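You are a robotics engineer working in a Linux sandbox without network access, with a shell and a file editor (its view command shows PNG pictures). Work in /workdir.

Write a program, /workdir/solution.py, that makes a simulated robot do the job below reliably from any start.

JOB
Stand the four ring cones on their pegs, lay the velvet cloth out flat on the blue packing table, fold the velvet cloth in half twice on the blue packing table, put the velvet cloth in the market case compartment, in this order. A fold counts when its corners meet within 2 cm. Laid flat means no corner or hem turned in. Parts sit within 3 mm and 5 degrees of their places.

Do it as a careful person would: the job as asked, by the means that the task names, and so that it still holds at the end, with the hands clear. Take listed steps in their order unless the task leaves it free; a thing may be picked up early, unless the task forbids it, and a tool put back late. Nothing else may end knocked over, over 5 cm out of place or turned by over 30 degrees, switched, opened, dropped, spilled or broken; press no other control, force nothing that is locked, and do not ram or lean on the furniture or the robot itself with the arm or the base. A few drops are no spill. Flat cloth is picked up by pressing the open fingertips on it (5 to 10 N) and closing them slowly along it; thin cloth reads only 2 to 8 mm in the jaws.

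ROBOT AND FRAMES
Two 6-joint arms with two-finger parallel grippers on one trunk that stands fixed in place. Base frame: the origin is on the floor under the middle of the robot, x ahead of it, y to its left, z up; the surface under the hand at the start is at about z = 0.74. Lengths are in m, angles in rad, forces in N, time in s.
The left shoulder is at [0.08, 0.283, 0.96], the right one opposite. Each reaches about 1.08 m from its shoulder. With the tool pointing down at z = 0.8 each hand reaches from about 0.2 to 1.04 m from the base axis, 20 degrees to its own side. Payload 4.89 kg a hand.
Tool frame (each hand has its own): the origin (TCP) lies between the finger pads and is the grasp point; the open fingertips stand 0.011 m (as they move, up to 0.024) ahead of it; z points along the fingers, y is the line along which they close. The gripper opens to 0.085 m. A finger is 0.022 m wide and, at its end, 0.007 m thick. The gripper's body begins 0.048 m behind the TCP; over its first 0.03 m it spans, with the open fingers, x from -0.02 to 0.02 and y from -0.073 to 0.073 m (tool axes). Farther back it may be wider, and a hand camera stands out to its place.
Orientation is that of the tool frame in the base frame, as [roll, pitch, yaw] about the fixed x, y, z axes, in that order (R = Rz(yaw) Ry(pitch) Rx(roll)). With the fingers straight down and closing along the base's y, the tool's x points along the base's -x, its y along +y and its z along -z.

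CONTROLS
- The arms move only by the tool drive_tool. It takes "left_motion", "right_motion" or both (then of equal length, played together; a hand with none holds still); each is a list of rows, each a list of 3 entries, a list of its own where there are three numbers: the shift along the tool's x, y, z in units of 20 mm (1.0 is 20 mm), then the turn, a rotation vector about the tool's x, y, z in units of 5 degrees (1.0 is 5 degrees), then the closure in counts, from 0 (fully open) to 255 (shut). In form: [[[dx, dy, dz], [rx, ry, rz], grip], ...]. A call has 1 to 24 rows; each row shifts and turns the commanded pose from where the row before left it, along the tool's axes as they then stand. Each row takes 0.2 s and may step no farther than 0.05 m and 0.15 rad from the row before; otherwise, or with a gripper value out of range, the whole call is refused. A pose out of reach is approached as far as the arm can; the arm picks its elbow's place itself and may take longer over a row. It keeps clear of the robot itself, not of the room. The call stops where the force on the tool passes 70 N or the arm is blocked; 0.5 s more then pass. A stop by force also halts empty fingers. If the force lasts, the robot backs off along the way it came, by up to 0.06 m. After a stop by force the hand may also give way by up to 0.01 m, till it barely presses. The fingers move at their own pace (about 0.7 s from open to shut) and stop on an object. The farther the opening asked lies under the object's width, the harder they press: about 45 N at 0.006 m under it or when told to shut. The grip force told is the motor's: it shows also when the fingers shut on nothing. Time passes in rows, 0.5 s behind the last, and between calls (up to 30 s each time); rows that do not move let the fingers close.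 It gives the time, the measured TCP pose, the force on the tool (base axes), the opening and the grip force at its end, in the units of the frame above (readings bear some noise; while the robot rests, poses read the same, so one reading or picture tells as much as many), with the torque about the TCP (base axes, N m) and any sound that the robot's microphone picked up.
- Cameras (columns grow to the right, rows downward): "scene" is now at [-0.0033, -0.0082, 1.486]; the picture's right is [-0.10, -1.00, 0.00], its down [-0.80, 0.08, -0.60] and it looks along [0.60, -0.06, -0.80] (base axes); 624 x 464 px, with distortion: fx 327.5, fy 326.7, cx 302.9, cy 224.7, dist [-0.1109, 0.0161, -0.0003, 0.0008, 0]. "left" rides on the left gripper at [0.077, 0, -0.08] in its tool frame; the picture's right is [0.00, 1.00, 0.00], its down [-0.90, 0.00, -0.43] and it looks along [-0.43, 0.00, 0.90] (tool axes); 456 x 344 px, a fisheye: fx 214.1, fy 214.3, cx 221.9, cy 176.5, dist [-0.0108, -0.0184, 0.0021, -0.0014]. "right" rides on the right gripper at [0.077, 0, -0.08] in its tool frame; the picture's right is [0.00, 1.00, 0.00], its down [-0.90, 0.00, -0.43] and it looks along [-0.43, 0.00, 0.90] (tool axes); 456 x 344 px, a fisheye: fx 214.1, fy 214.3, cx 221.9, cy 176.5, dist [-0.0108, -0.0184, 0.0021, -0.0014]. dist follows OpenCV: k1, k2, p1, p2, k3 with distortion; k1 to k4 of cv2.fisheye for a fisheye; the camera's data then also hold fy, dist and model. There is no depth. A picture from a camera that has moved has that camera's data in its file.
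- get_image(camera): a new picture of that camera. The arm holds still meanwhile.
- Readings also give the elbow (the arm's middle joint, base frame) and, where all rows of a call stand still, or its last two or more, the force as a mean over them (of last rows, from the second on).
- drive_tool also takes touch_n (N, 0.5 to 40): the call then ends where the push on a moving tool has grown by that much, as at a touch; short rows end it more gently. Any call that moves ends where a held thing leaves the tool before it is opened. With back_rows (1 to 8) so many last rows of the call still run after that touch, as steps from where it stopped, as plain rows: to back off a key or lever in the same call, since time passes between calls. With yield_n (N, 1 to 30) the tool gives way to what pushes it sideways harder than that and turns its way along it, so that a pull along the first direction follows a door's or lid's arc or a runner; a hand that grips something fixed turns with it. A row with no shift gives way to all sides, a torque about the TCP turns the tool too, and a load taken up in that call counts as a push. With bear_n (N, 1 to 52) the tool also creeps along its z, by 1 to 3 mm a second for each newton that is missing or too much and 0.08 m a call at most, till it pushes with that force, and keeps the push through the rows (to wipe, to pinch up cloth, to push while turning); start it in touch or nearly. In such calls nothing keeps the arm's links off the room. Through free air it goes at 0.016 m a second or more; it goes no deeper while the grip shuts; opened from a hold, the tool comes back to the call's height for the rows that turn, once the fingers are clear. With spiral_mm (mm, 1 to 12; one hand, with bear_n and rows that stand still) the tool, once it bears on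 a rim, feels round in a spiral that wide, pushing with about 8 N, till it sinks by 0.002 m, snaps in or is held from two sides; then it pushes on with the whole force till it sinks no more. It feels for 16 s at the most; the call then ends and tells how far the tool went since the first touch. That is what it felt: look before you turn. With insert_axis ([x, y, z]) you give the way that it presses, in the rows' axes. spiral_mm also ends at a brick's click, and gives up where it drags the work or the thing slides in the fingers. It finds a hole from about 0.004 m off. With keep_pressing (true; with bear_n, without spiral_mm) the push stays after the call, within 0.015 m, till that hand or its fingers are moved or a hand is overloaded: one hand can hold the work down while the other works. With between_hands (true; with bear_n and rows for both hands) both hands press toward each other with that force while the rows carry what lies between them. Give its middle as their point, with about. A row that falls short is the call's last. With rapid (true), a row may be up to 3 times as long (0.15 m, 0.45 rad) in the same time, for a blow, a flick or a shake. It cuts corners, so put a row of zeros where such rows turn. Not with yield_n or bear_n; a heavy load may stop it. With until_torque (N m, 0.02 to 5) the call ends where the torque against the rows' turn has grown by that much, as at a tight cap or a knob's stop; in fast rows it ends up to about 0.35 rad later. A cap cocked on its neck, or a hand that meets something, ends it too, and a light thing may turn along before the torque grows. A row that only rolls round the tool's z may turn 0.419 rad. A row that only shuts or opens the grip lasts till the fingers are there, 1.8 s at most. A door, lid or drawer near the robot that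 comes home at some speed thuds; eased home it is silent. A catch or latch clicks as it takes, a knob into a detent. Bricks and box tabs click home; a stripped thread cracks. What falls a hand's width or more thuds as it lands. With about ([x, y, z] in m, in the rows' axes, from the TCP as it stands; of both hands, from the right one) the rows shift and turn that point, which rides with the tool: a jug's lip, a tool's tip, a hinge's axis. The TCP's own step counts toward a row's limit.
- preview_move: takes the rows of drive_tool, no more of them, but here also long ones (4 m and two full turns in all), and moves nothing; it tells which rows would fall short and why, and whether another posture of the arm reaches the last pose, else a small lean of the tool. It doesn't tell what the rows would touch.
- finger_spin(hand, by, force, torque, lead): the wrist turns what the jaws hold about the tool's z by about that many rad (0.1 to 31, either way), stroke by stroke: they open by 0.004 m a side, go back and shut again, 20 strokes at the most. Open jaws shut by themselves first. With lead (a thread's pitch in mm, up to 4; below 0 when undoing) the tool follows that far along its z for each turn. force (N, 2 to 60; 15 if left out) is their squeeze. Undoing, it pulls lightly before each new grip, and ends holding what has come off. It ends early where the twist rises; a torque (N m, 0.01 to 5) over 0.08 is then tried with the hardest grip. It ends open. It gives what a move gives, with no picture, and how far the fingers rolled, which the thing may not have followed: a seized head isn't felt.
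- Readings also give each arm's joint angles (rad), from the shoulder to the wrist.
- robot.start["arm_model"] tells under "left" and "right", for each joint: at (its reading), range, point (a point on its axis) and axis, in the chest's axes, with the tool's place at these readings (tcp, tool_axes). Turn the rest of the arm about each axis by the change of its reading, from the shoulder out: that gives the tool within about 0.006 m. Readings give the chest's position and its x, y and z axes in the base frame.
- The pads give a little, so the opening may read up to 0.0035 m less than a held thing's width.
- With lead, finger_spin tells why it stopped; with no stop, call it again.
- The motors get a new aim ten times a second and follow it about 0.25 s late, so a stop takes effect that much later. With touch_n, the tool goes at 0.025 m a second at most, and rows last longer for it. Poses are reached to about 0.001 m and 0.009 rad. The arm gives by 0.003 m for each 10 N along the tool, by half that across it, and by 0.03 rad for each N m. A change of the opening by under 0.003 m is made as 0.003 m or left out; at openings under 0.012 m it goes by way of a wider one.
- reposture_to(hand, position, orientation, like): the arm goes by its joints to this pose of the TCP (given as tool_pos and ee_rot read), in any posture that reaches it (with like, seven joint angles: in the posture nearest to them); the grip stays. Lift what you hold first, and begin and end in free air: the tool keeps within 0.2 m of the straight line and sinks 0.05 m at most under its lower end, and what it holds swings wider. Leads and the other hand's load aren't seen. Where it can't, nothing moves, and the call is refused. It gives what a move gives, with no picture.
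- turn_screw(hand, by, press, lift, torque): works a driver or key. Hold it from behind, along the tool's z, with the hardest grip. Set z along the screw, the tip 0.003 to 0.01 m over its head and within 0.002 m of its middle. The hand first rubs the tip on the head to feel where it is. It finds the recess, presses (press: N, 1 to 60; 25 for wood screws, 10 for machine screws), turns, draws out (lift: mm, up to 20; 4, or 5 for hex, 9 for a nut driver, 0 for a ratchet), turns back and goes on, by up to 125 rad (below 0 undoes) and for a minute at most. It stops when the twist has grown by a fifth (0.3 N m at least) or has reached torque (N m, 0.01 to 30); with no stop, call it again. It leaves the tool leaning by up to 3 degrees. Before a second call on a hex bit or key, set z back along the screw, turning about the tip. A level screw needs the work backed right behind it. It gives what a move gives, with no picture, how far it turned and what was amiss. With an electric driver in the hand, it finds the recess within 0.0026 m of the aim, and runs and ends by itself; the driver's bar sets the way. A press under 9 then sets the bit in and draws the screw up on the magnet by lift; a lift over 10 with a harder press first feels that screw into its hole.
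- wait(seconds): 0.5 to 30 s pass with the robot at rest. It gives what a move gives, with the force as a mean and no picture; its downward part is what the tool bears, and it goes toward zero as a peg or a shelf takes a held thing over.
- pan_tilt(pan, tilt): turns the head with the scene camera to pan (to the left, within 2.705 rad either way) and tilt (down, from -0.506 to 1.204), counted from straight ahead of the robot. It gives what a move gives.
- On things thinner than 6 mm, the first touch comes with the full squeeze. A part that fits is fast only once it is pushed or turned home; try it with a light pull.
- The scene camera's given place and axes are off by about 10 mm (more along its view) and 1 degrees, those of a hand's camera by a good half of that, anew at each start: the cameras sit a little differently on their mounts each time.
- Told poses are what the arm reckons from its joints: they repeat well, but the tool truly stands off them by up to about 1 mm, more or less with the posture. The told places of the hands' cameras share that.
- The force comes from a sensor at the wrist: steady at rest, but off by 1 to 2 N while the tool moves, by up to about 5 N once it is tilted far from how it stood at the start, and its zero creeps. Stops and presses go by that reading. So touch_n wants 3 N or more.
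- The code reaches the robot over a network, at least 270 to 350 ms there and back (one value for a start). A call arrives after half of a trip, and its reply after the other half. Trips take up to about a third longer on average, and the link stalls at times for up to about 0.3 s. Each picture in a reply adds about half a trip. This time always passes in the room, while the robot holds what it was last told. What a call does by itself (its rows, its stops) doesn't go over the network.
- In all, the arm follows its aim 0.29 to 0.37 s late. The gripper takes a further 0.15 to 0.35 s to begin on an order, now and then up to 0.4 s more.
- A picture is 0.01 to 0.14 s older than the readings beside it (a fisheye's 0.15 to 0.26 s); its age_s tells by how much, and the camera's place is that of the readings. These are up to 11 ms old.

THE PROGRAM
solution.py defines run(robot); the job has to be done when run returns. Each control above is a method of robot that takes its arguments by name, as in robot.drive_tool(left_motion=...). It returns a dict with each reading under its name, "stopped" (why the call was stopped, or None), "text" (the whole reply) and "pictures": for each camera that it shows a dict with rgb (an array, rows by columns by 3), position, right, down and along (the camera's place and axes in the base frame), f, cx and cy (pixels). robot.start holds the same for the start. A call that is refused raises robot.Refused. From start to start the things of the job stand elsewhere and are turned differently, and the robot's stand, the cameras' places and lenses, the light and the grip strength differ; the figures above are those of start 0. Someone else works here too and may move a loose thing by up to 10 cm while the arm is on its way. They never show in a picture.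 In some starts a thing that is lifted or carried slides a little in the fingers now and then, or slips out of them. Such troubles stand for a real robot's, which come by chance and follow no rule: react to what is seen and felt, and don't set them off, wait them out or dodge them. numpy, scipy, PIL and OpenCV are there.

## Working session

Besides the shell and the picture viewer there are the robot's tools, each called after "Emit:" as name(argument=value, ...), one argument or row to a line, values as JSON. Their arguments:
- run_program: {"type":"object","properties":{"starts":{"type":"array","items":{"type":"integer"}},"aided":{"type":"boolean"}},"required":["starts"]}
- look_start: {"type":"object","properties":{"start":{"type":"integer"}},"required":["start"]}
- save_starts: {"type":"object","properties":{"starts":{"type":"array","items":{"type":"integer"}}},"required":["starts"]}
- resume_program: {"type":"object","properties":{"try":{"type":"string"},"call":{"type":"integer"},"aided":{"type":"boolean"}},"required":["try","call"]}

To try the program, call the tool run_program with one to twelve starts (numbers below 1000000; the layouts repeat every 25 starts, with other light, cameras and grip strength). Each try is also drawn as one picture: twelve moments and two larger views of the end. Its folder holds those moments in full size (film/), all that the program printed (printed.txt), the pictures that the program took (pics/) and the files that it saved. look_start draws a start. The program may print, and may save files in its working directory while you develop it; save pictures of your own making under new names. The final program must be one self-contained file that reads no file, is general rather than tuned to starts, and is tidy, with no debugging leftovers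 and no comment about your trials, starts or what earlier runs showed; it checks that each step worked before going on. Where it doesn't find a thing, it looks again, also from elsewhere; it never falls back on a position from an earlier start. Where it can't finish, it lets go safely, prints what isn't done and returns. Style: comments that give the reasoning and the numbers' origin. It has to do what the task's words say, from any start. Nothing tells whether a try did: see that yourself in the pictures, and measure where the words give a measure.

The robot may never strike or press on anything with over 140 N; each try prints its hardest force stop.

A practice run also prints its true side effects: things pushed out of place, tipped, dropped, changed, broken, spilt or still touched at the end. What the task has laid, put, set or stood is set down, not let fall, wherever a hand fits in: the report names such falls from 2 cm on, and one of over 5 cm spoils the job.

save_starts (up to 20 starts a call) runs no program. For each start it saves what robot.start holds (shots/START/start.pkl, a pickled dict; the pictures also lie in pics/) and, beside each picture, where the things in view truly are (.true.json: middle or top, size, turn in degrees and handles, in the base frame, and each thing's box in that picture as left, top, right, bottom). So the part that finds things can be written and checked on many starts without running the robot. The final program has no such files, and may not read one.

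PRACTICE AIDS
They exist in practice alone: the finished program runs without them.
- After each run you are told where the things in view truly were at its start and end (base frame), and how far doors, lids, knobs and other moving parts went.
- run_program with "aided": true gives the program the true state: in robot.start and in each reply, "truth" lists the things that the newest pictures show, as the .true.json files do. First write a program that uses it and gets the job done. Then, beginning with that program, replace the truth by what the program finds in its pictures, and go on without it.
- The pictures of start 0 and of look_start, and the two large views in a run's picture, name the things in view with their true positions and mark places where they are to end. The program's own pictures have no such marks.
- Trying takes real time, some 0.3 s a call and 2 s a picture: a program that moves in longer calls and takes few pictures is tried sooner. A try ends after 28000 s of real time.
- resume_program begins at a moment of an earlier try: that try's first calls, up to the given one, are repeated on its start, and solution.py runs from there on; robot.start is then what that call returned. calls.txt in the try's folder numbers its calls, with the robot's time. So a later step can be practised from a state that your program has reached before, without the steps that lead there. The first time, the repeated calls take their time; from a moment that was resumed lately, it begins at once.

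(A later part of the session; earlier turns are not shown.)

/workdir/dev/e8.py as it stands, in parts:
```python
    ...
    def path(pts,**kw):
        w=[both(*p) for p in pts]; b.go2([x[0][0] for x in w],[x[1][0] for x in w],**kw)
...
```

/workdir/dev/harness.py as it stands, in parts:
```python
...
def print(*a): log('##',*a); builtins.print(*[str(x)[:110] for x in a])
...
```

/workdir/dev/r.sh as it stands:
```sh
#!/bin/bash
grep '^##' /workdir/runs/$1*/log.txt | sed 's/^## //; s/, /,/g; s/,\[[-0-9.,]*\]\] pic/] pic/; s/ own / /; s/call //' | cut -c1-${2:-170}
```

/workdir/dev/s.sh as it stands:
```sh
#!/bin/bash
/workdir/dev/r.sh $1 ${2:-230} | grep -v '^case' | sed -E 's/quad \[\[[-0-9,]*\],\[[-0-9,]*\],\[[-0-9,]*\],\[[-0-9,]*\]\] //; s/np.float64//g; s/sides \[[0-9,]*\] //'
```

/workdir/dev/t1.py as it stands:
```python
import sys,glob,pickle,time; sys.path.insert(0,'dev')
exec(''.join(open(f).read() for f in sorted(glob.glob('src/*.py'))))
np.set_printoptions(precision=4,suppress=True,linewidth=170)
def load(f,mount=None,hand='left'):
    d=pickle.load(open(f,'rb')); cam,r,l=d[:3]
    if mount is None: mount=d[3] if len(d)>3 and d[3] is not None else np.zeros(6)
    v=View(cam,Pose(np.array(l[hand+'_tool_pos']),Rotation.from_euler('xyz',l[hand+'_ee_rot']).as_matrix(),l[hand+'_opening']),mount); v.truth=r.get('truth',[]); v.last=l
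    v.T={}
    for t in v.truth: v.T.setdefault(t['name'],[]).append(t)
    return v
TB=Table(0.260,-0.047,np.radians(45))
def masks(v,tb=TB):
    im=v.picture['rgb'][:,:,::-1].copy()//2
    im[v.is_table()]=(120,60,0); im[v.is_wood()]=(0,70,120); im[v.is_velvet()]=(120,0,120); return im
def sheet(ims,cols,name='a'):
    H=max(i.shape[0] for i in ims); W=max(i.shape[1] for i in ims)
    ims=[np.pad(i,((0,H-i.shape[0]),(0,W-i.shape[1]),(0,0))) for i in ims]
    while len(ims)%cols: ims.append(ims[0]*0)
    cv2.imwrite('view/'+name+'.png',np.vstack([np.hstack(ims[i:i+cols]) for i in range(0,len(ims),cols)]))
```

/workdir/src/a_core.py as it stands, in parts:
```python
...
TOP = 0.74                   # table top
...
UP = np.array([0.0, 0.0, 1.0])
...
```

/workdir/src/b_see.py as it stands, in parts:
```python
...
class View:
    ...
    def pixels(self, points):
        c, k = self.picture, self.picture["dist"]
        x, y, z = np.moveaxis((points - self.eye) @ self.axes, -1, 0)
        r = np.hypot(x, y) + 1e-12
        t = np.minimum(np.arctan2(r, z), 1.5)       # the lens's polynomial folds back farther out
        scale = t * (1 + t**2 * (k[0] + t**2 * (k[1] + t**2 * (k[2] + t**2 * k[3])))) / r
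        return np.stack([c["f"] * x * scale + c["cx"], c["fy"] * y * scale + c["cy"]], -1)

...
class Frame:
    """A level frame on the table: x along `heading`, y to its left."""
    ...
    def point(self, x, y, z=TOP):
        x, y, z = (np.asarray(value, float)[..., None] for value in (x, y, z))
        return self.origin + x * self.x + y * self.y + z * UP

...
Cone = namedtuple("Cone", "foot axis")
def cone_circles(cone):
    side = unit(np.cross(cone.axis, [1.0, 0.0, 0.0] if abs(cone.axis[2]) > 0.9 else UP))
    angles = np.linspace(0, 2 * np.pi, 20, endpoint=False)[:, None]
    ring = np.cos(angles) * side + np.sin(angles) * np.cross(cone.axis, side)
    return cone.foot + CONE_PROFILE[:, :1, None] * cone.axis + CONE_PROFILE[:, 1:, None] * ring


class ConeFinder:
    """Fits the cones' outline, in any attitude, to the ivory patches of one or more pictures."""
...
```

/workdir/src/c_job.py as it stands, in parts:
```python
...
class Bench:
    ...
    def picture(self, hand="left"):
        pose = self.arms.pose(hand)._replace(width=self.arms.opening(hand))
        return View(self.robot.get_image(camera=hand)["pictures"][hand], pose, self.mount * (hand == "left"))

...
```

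```bash
cd /workdir; dev/s.sh 060_start70 220 | head -40 | cut -c1-220; grep -E '^call' runs/060_start70/log.txt | sed -n '38,62p' | cut -c1-200
```

```text
survey 0 [([-4.5,34.8,-25.0],90,0),([-0.1,2.3,0.0],0,0),([-59.6,18.6,140.0],65,0)] pic 7
take 0.024 w 0.04 o 0.0225 lean 0 z 0.065 22
seat True [-0.  -0.9  0.4] 29
survey 1 [([-63.1,23.5,147.5],72,0),([-5.0,-0.9,-31.0],90,0)] pic 11
close ([-9.5,-13.3,19.5],67,0) pic 14
cones,trying again: the jaws didn't get round a cone
survey 1 [([-64.3,21.2,148.2],64,0),([-4.7,-4.7,-31.0],90,0)] pic 16
close ([-8.4,-20.5,18.8],67,0) pic 19
cones,trying again: the jaws didn't get round a cone
survey 1 [([-15.8,-5.7,-31.0],90,0),([-56.6,15.6,130.3],72,0)] pic 21
close ([-14.0,-14.7,19.0],78,0) pic 24
cones,trying again: the jaws didn't get round a cone
survey 1 [([-64.5,20.6,149.5],62,0),([-3.5,-3.3,-31.0],90,0)] pic 26
close ([-25.0,-10.4,14.5],85,0) pic 29
cones,trying again: the jaws didn't get round a cone
survey 1 [([-17.2,-11.2,-25.0],90,0),([-53.1,12.7,129.8],76,0)] pic 31
close ([-22.5,-18.7,11.3],85,0) pic 34
cones,trying again: the jaws didn't get round a cone
survey 1 [([-57.9,15.9,140.5],68,0),([-2.9,-6.4,-31.0],90,0)] pic 36
close ([-20.3,-17.8,7.3],86,0) pic 39
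cones,trying again: the jaws didn't get round a cone
survey 1 [([-13.9,-8.3,-31.0],90,0),([-53.1,12.8,130.2],71,0)] pic 41
close ([-23.0,-17.5,13.5],84,0) pic 44
cones,trying again: the jaws didn't get round a cone
survey 1 [([-13.6,-7.6,-31.0],90,0),([-53.9,12.9,133.7],68,0)] pic 46
close ([-19.5,-19.6,6.2],87,0) pic 49
cones,trying again: the jaws didn't get round a cone
survey 1 [([-14.1,-9.0,-31.0],90,0),([-52.8,11.2,131.0],68,0)] pic 51
close ([-22.8,-18.7,11.1],86,0) pic 54
cones,trying again: the jaws didn't get round a cone
survey 1 [([-16.1,-11.3,-25.0],90,0),([-53.6,12.8,132.7],72,0)] pic 56
close ([-20.5,-22.4,8.2],85,0) pic 59
cones,trying again: the jaws didn't get round a cone
survey 1 [([-16.3,-9.6,-25.0],90,0),([-54.1,16.6,135.1],73,0)] pic 61
close ([-22.0,-16.4,9.0],85,0) pic 64
cones,trying again: the jaws didn't get round a cone
survey 1 [([-34.4,11.1,50.5],46,91),([-81.0,-38.9,142.7],72,0),([-3.5,-5.3,-31.0],90,0)] pic 66
close ([-0.1,31.8,0.5],69,0) pic 69
cones,trying again: the jaws didn't get round a cone
survey 1 [([-27.2,9.3,25.0],0,91),([-80.8,-41.5,130.3],85,0),([11.7,-7.8,-31.0],90,0)] pic 71
call 52 t 103.0 {} ([0.5318, 0.2328, 0.9349], 0.0853, 0.1, [-0.9, -0.2, 1.3]) 
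call 54 t 106.1 {} ([0.7012, 0.0197, 0.9339], 0.0853, 0.0, [-0.8, -0.1, 1.5]) 
call 56 t 110.9 {} ([0.8081, 0.1209, 0.855], 0.0853, 0.0, [-1.0, -0.3, 1.3]) 
call 58 t 113.5 {} ([0.8, 0.0423, 0.8543], 0.0853, 0.2, [-0.7, -0.5, 1.2]) 
call 60 t 116.2 {} ([0.8707, 0.0756, 0.8555], 0.0853, 0.1, [-0.9, -0.4, 1.2]) 
call 62 t 121.4 {} ([0.8543, 0.0426, 0.8908], 0.04, 0.0, [-0.7, -0.9, 1.6]) 
call 63 t 122.6 {} ([0.8531, 0.0391, 0.8825], 0.04, 0.0, [-0.5, -1.1, 1.7]) 
call 64 t 126.3 {'touch_n': 6} ([0.8451, 0.014, 0.8186], 0.04, 0.0, [-0.8, -0.9, 1.3]) 
call 65 t 127.8 {} ([0.8451, 0.0142, 0.8187], 0.024, 0.1, [-0.7, -1.1, 1.1]) 
call 66 t 129.6 {} ([0.8451, 0.0141, 0.8187], 0.0, 23.2, [-0.6, -1.0, 1.3]) 
call 67 t 131.3 {} ([0.8451, 0.0142, 0.8187], 0.04, 0.0, [-0.8, -1.0, 1.2]) 
call 68 t 133.1 {} ([0.8541, 0.0434, 0.8921], 0.04, 0.1, [-0.9, -1.3, 0.3]) 
call 69 t 134.6 {} ([0.8541, 0.0434, 0.8919], 0.052, 0.1, [-0.7, -1.0, 0.2]) ([0.2801, -0.2704, 1.05], 0.0853, 0.1, [0.2, -0.9, 0.0]) 
call 70 t 135.9 {} ([0.8544, 0.0434, 0.949], 0.052, 0.1, [-0.2, -1.1, 0.6]) ([0.2802, -0.2704, 1.0499], 0.0853, 0.0, [0.7, -0.8, 0.3]) 
call 71 t 137.1 {} ([0.2801, -0.2704, 1.05], 0.0853, 0.0, [0.6, -0.3, 0.2]) 
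call 72 t 140.2 {} ([0.5303, 0.2316, 0.9346], 0.0853, 0.0, [-1.0, -0.7, 1.2]) 
call 74 t 143.5 {} ([0.7015, 0.0196, 0.934], 0.0853, 0.0, [-1.1, -0.4, 0.8]) 
call 76 t 148.3 {} ([0.7631, 0.092, 0.855], 0.0853, 0.0, [-0.7, -0.5, 1.1]) 
call 78 t 150.9 {} ([0.825, 0.0427, 0.8549], 0.0853, 0.0, [-0.7, -0.2, 1.4]) 
call 80 t 153.5 {} ([0.8364, 0.121, 0.8551], 0.0853, 0.0, [-0.7, -0.5, 1.5]) 
call 82 t 161.0 {} ([0.8317, 0.0941, 0.9493], 0.0573, 0.0, [-1.1, -0.9, 0.8]) 
call 83 t 164.1 {} ([0.8297, 0.0836, 0.8875], 0.0475, 0.0, [-0.9, -1.0, 1.5]) 
call 84 t 165.2 {} ([0.8307, 0.0781, 0.8789], 0.0475, 0.0, [-1.1, -1.1, 1.3]) 
call 85 t 169.0 {'touch_n': 6} ([0.841, 0.0441, 0.8195], 0.0475, 0.1, [-1.0, -0.9, 1.6]) 
call 86 t 170.5 {} ([0.841, 0.0442, 0.8196], 0.0305, 0.0, [-0.9, -0.9, 1.6]) 
```

View /workdir/runs/060_start70/film.png

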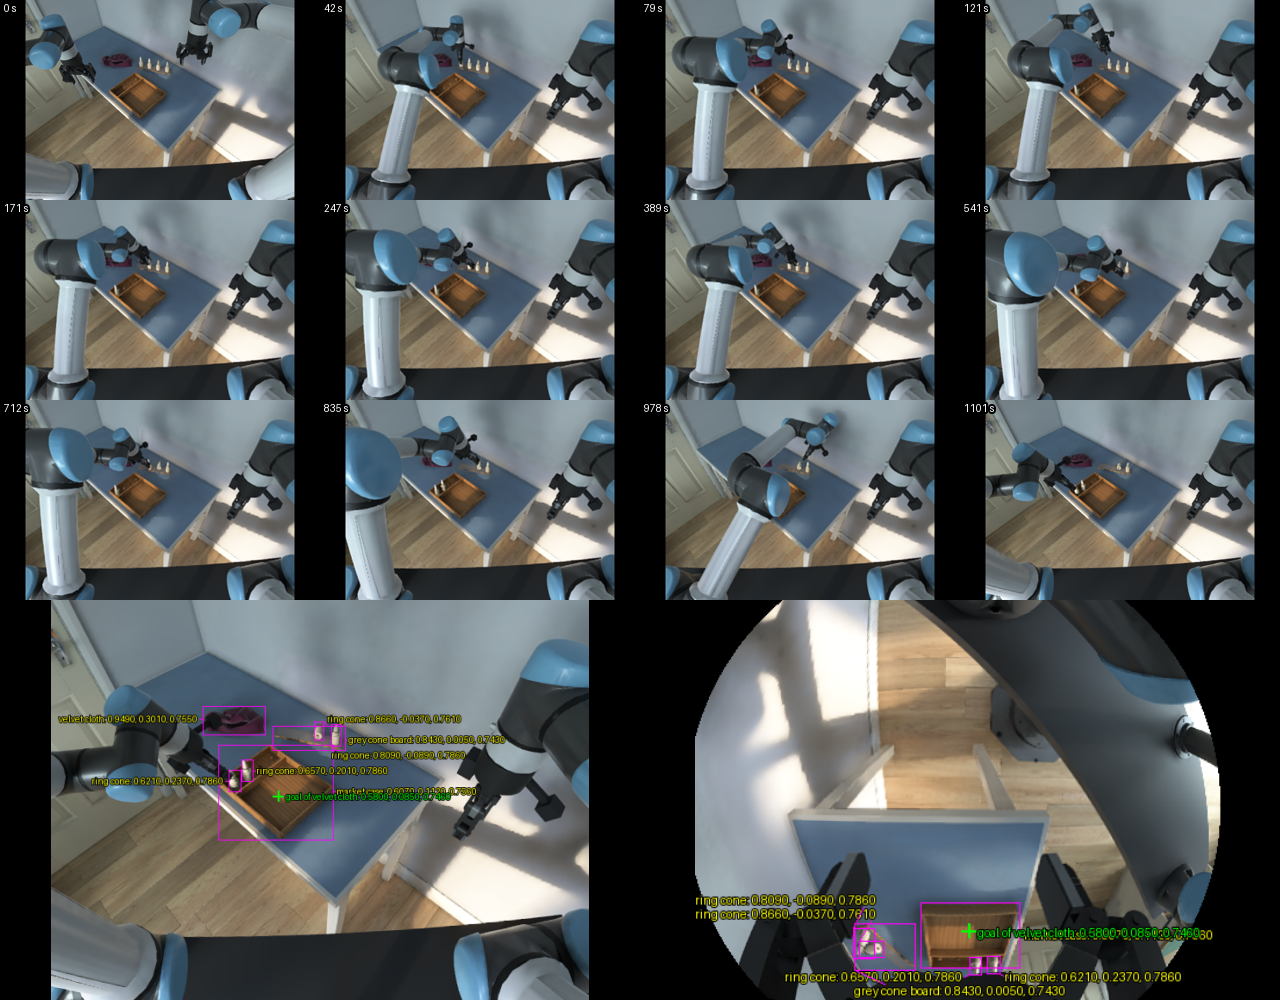

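```bash
cd /workdir; cat > dev/t13.py <<'E'
import sys,re; sys.path.insert(0,'dev')
from t1 import *
ims=[]
for f in sys.argv[1:]:
    v=load('runs/'+f+'.pkl'); F=ConeFinder([v],TB)
    c=np.mean([t['centre'] for t in v.T['ring cone'] if t['centre'][1]<0.11],axis=0); x,y=v.pixels(c).astype(int); x0,y0=max(0,x-100),max(0,y-60)
    crop=lambda im:cv2.resize(im[y0:y0+120,x0:x0+200],None,fx=2,fy=2,interpolation=cv2.INTER_CUBIC)
    vote=cv2.resize(F.votes[0],v.open.shape[::-1]); g=lambda a:cv2.cvtColor(np.clip(a,0,255).astype(np.uint8),cv2.COLOR_GRAY2BGR)
    ims+=[crop(v.picture['rgb'][:,:,::-1].copy()),crop(g(127+127*vote)),crop(g(127+80*v.bright))]
sheet(ims,3)
E
python3 dev/t13.py 060_start70/p06 060_start70/p10 060_start70/p11 060_start70/p12
```

```text
(no output)
```

View /workdir/view/a.png

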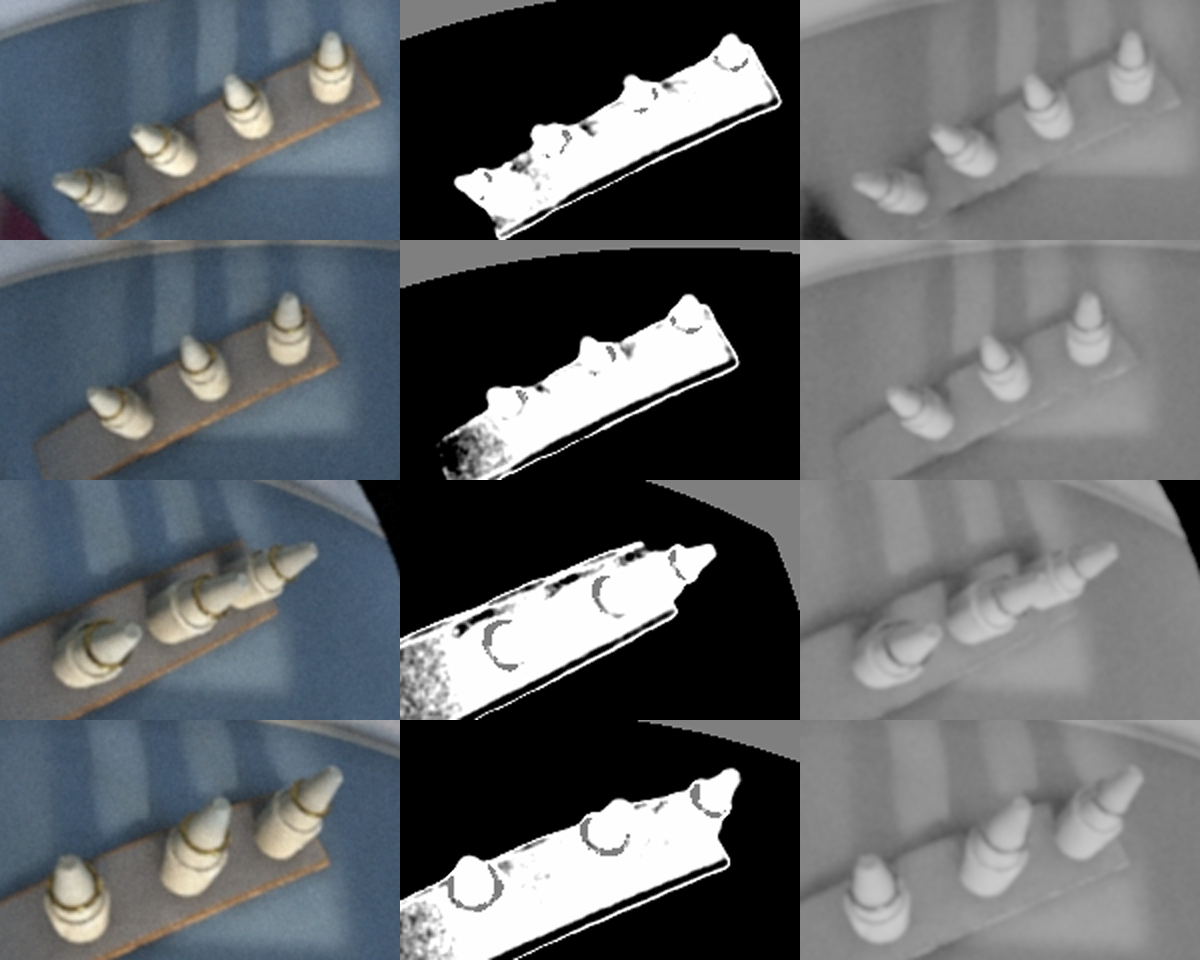

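Emit:
save_starts(
  starts=[1000,1001,1002,1003,1004,1005,1006,1007,1008,1009,1010,1011,1012,1013,1014,1015,1016,1017,1018,1019],
)

```text
shots/1000: start.pkl, pics/000_scene.true.json, pics/000_right.true.json, pics/000_left.true.json
shots/1001: start.pkl, pics/000_scene.true.json, pics/000_right.true.json, pics/000_left.true.json
shots/1002: start.pkl, pics/000_scene.true.json, pics/000_right.true.json, pics/000_left.true.json
shots/1003: start.pkl, pics/000_scene.true.json, pics/000_right.true.json, pics/000_left.true.json
shots/1004: start.pkl, pics/000_scene.true.json, pics/000_right.true.json, pics/000_left.true.json
shots/1005: start.pkl, pics/000_scene.true.json, pics/000_right.true.json, pics/000_left.true.json
shots/1006: start.pkl, pics/000_scene.true.json, pics/000_right.true.json, pics/000_left.true.json
shots/1007: start.pkl, pics/000_scene.true.json, pics/000_right.true.json, pics/000_left.true.json
shots/1008: start.pkl, pics/000_scene.true.json, pics/000_right.true.json, pics/000_left.true.json
shots/1009: start.pkl, pics/000_scene.true.json, pics/000_right.true.json, pics/000_left.true.json
shots/1010: start.pkl, pics/000_scene.true.json, pics/000_right.true.json, pics/000_left.true.json
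shots/1011: start.pkl, pics/000_scene.true.json, pics/000_right.true.json, pics/000_left.true.json
shots/1012: start.pkl, pics/000_scene.true.json, pics/000_right.true.json, pics/000_left.true.json
shots/1013: start.pkl, pics/000_scene.true.json, pics/000_right.true.json, pics/000_left.true.json
shots/1014: start.pkl, pics/000_scene.true.json, pics/000_right.true.json, pics/000_left.true.json
shots/1015: start.pkl, pics/000_scene.true.json, pics/000_right.true.json, pics/000_left.true.json
shots/1016: start.pkl, pics/000_scene.true.json, pics/000_right.true.json, pics/000_left.true.json
shots/1017: start.pkl, pics/000_scene.true.json, pics/000_right.true.json, pics/000_left.true.json
shots/1018: start.pkl, pics/000_scene.true.json, pics/000_right.true.json, pics/000_left.true.json
shots/1019: start.pkl, pics/000_scene.true.json, pics/000_right.true.json, pics/000_left.true.json
```

```bash
cd /workdir; cat > dev/t14.py <<'E'
# colour stats of cone / board pixels, first survey picture of each run
import sys,re; sys.path.insert(0,'dev')
from t1 import *
def masks2(v):
    cone=np.zeros(v.open.shape,np.uint8); board=cone.copy()
    for t in v.T.get('ring cone',[]):
        if t.get('tilt',0)>5: continue
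        c=v.pixels(cone_circles(Cone(np.array(t['centre'])-0.04*UP,UP)))
        for pair in zip(c,c[1:]): cv2.fillConvexPoly(cone,cv2.convexHull(np.vstack(pair).round().astype(np.int32)),1)
    for t in v.T.get('grey cone board',[]):
        f=Frame(*t['centre'][:2],np.radians(t['yaw'])); cv2.fillConvexPoly(board,v.pixels(f.point(np.array([-1,1,1,-1])*0.12,np.array([-1,-1,1,1])*0.024,TOP+0.006)).round().astype(np.int32),1)
    k=np.ones((3,3),np.uint8)
    return (cv2.erode(cone,k)>0)&v.open,(board>0)&(cv2.dilate(cone,k,iterations=3)==0)&v.open
if __name__=='__main__':
  seen=set()
  for d in sorted(glob.glob('runs/045_*')+glob.glob('runs/05[35]*')+glob.glob('runs/060*'),reverse=True):
    s=d.split('start')[1]
    if s in seen: continue
    seen.add(s); v=load(d+'/p06.pkl'); c,b=masks2(v)
    if not b.any(): v2=load(d+'/p06.pkl'); print(s,'no board'); continue
    P=lambda a,m,q:'%5.2f'*len(q)%tuple(np.percentile(a[m],q))
    print('%3s cone br'%s,P(v.bright,c,[5,20,50]),'bl',P(v.blue,c,[50,90]),'| board br',P(v.bright,b,[50,90,99]),'bl',P(v.blue,b,[2,50]),'red',P(v.red,b,[50]))
E
python3 dev/t14.py; ls shots | tail -3; ls shots/1000 shots/1000/pics
```

```text
 72 cone br -0.23-0.00 0.29 bl -0.26-0.23 | board br -0.31-0.26-0.21 bl -0.30-0.15 red  0.19
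 71 cone br -0.10 0.16 0.38 bl -0.25-0.23 | board br -0.19-0.12-0.09 bl -0.28-0.14 red  0.18
 70 cone br -0.09 0.20 0.60 bl -0.32-0.26 | board br  0.15 0.26 0.33 bl -0.43-0.24 red  0.29
 68 cone br -0.14 0.08 0.36 bl -0.25-0.23 | board br -0.21-0.15-0.12 bl -0.23-0.14 red  0.19
 65 cone br -0.18 0.04 0.34 bl -0.25-0.23 | board br -0.30-0.24-0.18 bl -0.31-0.15 red  0.18
 64 cone br -0.23-0.03 0.31 bl -0.25-0.22 | board br -0.33-0.28-0.25 bl -0.26-0.16 red  0.20
 62 cone br -0.12 0.10 0.39 bl -0.26-0.24 | board br -0.29-0.23-0.18 bl -0.32-0.14 red  0.18
 61 cone br -0.22 0.00 0.28 bl -0.26-0.24 | board br -0.15-0.04 0.02 bl -0.25-0.13 red  0.18
 58 cone br -0.16 0.05 0.32 bl -0.25-0.23 | board br -0.23-0.17-0.13 bl -0.28-0.14 red  0.18
 57 cone br -0.14 0.07 0.32 bl -0.26-0.24 | board br -0.24-0.17-0.12 bl -0.30-0.15 red  0.19
 55 cone br -0.12 0.11 0.35 bl -0.25-0.23 | board br -0.19-0.13-0.06 bl -0.30-0.15 red  0.18
 51 cone br -0.09 0.15 0.40 bl -0.25-0.23 | board br -0.19-0.13-0.09 bl -0.29-0.14 red  0.18
 49 cone br -0.30-0.10 0.18 bl -0.26-0.23 | board br -0.26-0.17-0.13 bl -0.23-0.14 red  0.18
 48 cone br -0.22 0.00 0.31 bl -0.27-0.25 | board br -0.44-0.35-0.29 bl -0.30-0.16 red  0.20
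 44 cone br -0.21 0.02 0.43 bl -0.27-0.23 | board br -0.36-0.04 0.02 bl -0.27-0.16 red  0.19
 42 cone br -0.27-0.08 0.15 bl -0.25-0.22 | board br -0.29-0.20-0.17 bl -0.25-0.12 red  0.18
 41 cone br -0.17 0.02 0.25 bl -0.26-0.24 | board br -0.20-0.09 0.01 bl -0.25-0.14 red  0.18
 38 cone br -0.19 0.03 0.34 bl -0.25-0.22 | board br -0.26-0.19-0.16 bl -0.28-0.14 red  0.19
 35 cone br -0.10 0.14 0.38 bl -0.26-0.24 | board br -0.17-0.08-0.03 bl -0.27-0.14 red  0.18
 34 cone br -0.08 0.12 0.39 bl -0.25-0.23 | board br -0.33-0.21-0.16 bl -0.29-0.16 red  0.20
 31 cone br -0.21 0.03 0.32 bl -0.25-0.23 | board br -0.18-0.09-0.04 bl -0.28-0.14 red  0.18
 29 cone br -0.23 0.01 0.30 bl -0.24-0.20 | board br -0.25-0.01 0.08 bl -0.28-0.14 red  0.20
 28 cone br -0.13 0.05 0.30 bl -0.26-0.24 | board br -0.21-0.15-0.10 bl -0.26-0.14 red  0.17
 27 cone br -0.17 0.04 0.35 bl -0.26-0.24 | board br -0.35-0.28-0.23 bl -0.33-0.15 red  0.19
 23 cone br -0.22-0.05 0.31 bl -0.29-0.25 | board br -0.29-0.24-0.21 bl -0.24-0.16 red  0.20
 22 cone br -0.15 0.05 0.33 bl -0.25-0.23 | board br -0.30-0.24-0.18 bl -0.29-0.14 red  0.19
 21 cone br -0.09 0.17 0.46 bl -0.24-0.23 | board br -0.18-0.12-0.07 bl -0.31-0.14 red  0.18
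 20 cone br -0.14 0.17 0.44 bl -0.26-0.24 | board br -0.21-0.13-0.05 bl -0.33-0.15 red  0.19
 19 cone br -0.16 0.01 0.26 bl -0.25-0.23 | board br -0.30-0.23-0.16 bl -0.23-0.15 red  0.18
 18 cone br -0.07 0.18 0.39 bl -0.25-0.23 | board br -0.21-0.14-0.07 bl -0.28-0.14 red  0.17
 17 cone br -0.24-0.04 0.20 bl -0.27-0.24 | board br -0.46-0.39-0.33 bl -0.25-0.15 red  0.20
 16 cone br -0.18 0.05 0.39 bl -0.26-0.24 | board br -0.26-0.21-0.18 bl -0.24-0.14 red  0.18
 15 cone br -0.26 0.01 0.29 bl -0.26-0.23 | board br -0.15-0.07-0.01 bl -0.24-0.13 red  0.17
 14 cone br -0.19-0.01 0.24 bl -0.25-0.22 | board br -0.34-0.28-0.25 bl -0.22-0.14 red  0.18
 13 cone br -0.20 0.01 0.27 bl -0.24-0.21 | board br -0.29-0.22-0.20 bl -0.22-0.14 red  0.18
 12 cone br -0.14 0.08 0.35 bl -0.25-0.23 | board br -0.25-0.19-0.15 bl -0.31-0.14 red  0.18
  9 cone br -0.24-0.06 0.16 bl -0.25-0.23 | board br -0.24-0.12-0.07 bl -0.25-0.14 red  0.18
  8 cone br -0.14 0.07 0.38 bl -0.26-0.24 | board br -0.24-0.19-0.16 bl -0.26-0.15 red  0.18
  7 cone br -0.20 0.02 0.30 bl -0.25-0.24 | board br -0.23-0.16-0.11 bl -0.27-0.14 red  0.18
  6 cone br -0.21-0.01 0.30 bl -0.25-0.24 | board br -0.21-0.13-0.09 bl -0.23-0.14 red  0.18
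  5 cone br -0.09 0.17 0.46 bl -0.26-0.24 | board br -0.18-0.12-0.07 bl -0.27-0.14 red  0.18
  4 cone br -0.21-0.02 0.27 bl -0.24-0.22 | board br -0.26-0.19-0.15 bl -0.31-0.14 red  0.18
  3 cone br -0.21 0.03 0.33 bl -0.25-0.23 | board br -0.24-0.18-0.11 bl -0.27-0.14 red  0.18
  2 cone br -0.12 0.07 0.43 bl -0.25-0.23 | board br -0.31-0.26-0.21 bl -0.27-0.15 red  0.19
 11 cone br -0.24-0.00 0.41 bl -0.26-0.24 | board br -0.16-0.06 0.00 bl -0.27-0.13 red  0.17
 10 cone br -0.22 0.06 0.38 bl -0.25-0.22 | board br -0.14-0.08-0.03 bl -0.25-0.14 red  0.18
  1 cone br -0.26 0.01 0.28 bl -0.23-0.21 | board br -0.18-0.10-0.05 bl -0.27-0.13 red  0.18
  0 cone br -0.31-0.12 0.12 bl -0.27-0.24 | board br -0.42-0.34-0.29 bl -0.25-0.15 red  0.20
7
8
9
shots/1000:
pics
start.pkl

shots/1000/pics:
000_left.json
000_left.png
000_left.true.json
000_right.json
000_right.png
000_right.true.json
000_scene.json
000_scene.png
000_scene.true.json
```

```bash
cd /workdir; ls; ls dev src; wc -l src/*.py
```

```text
__pycache__
dev
pics
runs
shots
solution.py
src
start0
view
dev:
base.py
build.sh
cl.sh
col.py
e1.py
e10.py
e11.py
e12.py
e13.py
e2.py
e3.py
e4.py
e5.py
e6.py
e7.py
e8.py
e9.py
ed.py
f2.sh
harness.py
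lay.py
lg.sh
m1.py
mk.py
mock.py
mont.py
o.py
old2_d_cloth.py
old3_d_cloth.py
old_d_cloth.py
oshow.py
plan.py
r.sh
raw.py
s.sh
seg.py
show.py
states.py
sum.sh
t1.py
t10.py
t11.py
t12.py
t13.py
t14.py
t2.py
t3.py
t4.py
t5.py
t6.py
t7.py
t8.py
t9.py
truthlog.py
vs.py
x1.py
x10.py
x11.py
x12.py
x13.py
x14.py
x15.py
x16.py
x17.py
x2.py
x3.py
x4.py
x5.py
x6.py
x7.py
x8.py
x9.py
xlib.py

src:
a_core.py
b_see.py
c_job.py
cc_cones.py
d_cloth.py
z_run.py
   264 src/a_core.py
   528 src/b_see.py
   189 src/c_job.py
   293 src/cc_cones.py
   632 src/d_cloth.py
    16 src/z_run.py
  1922 total
```

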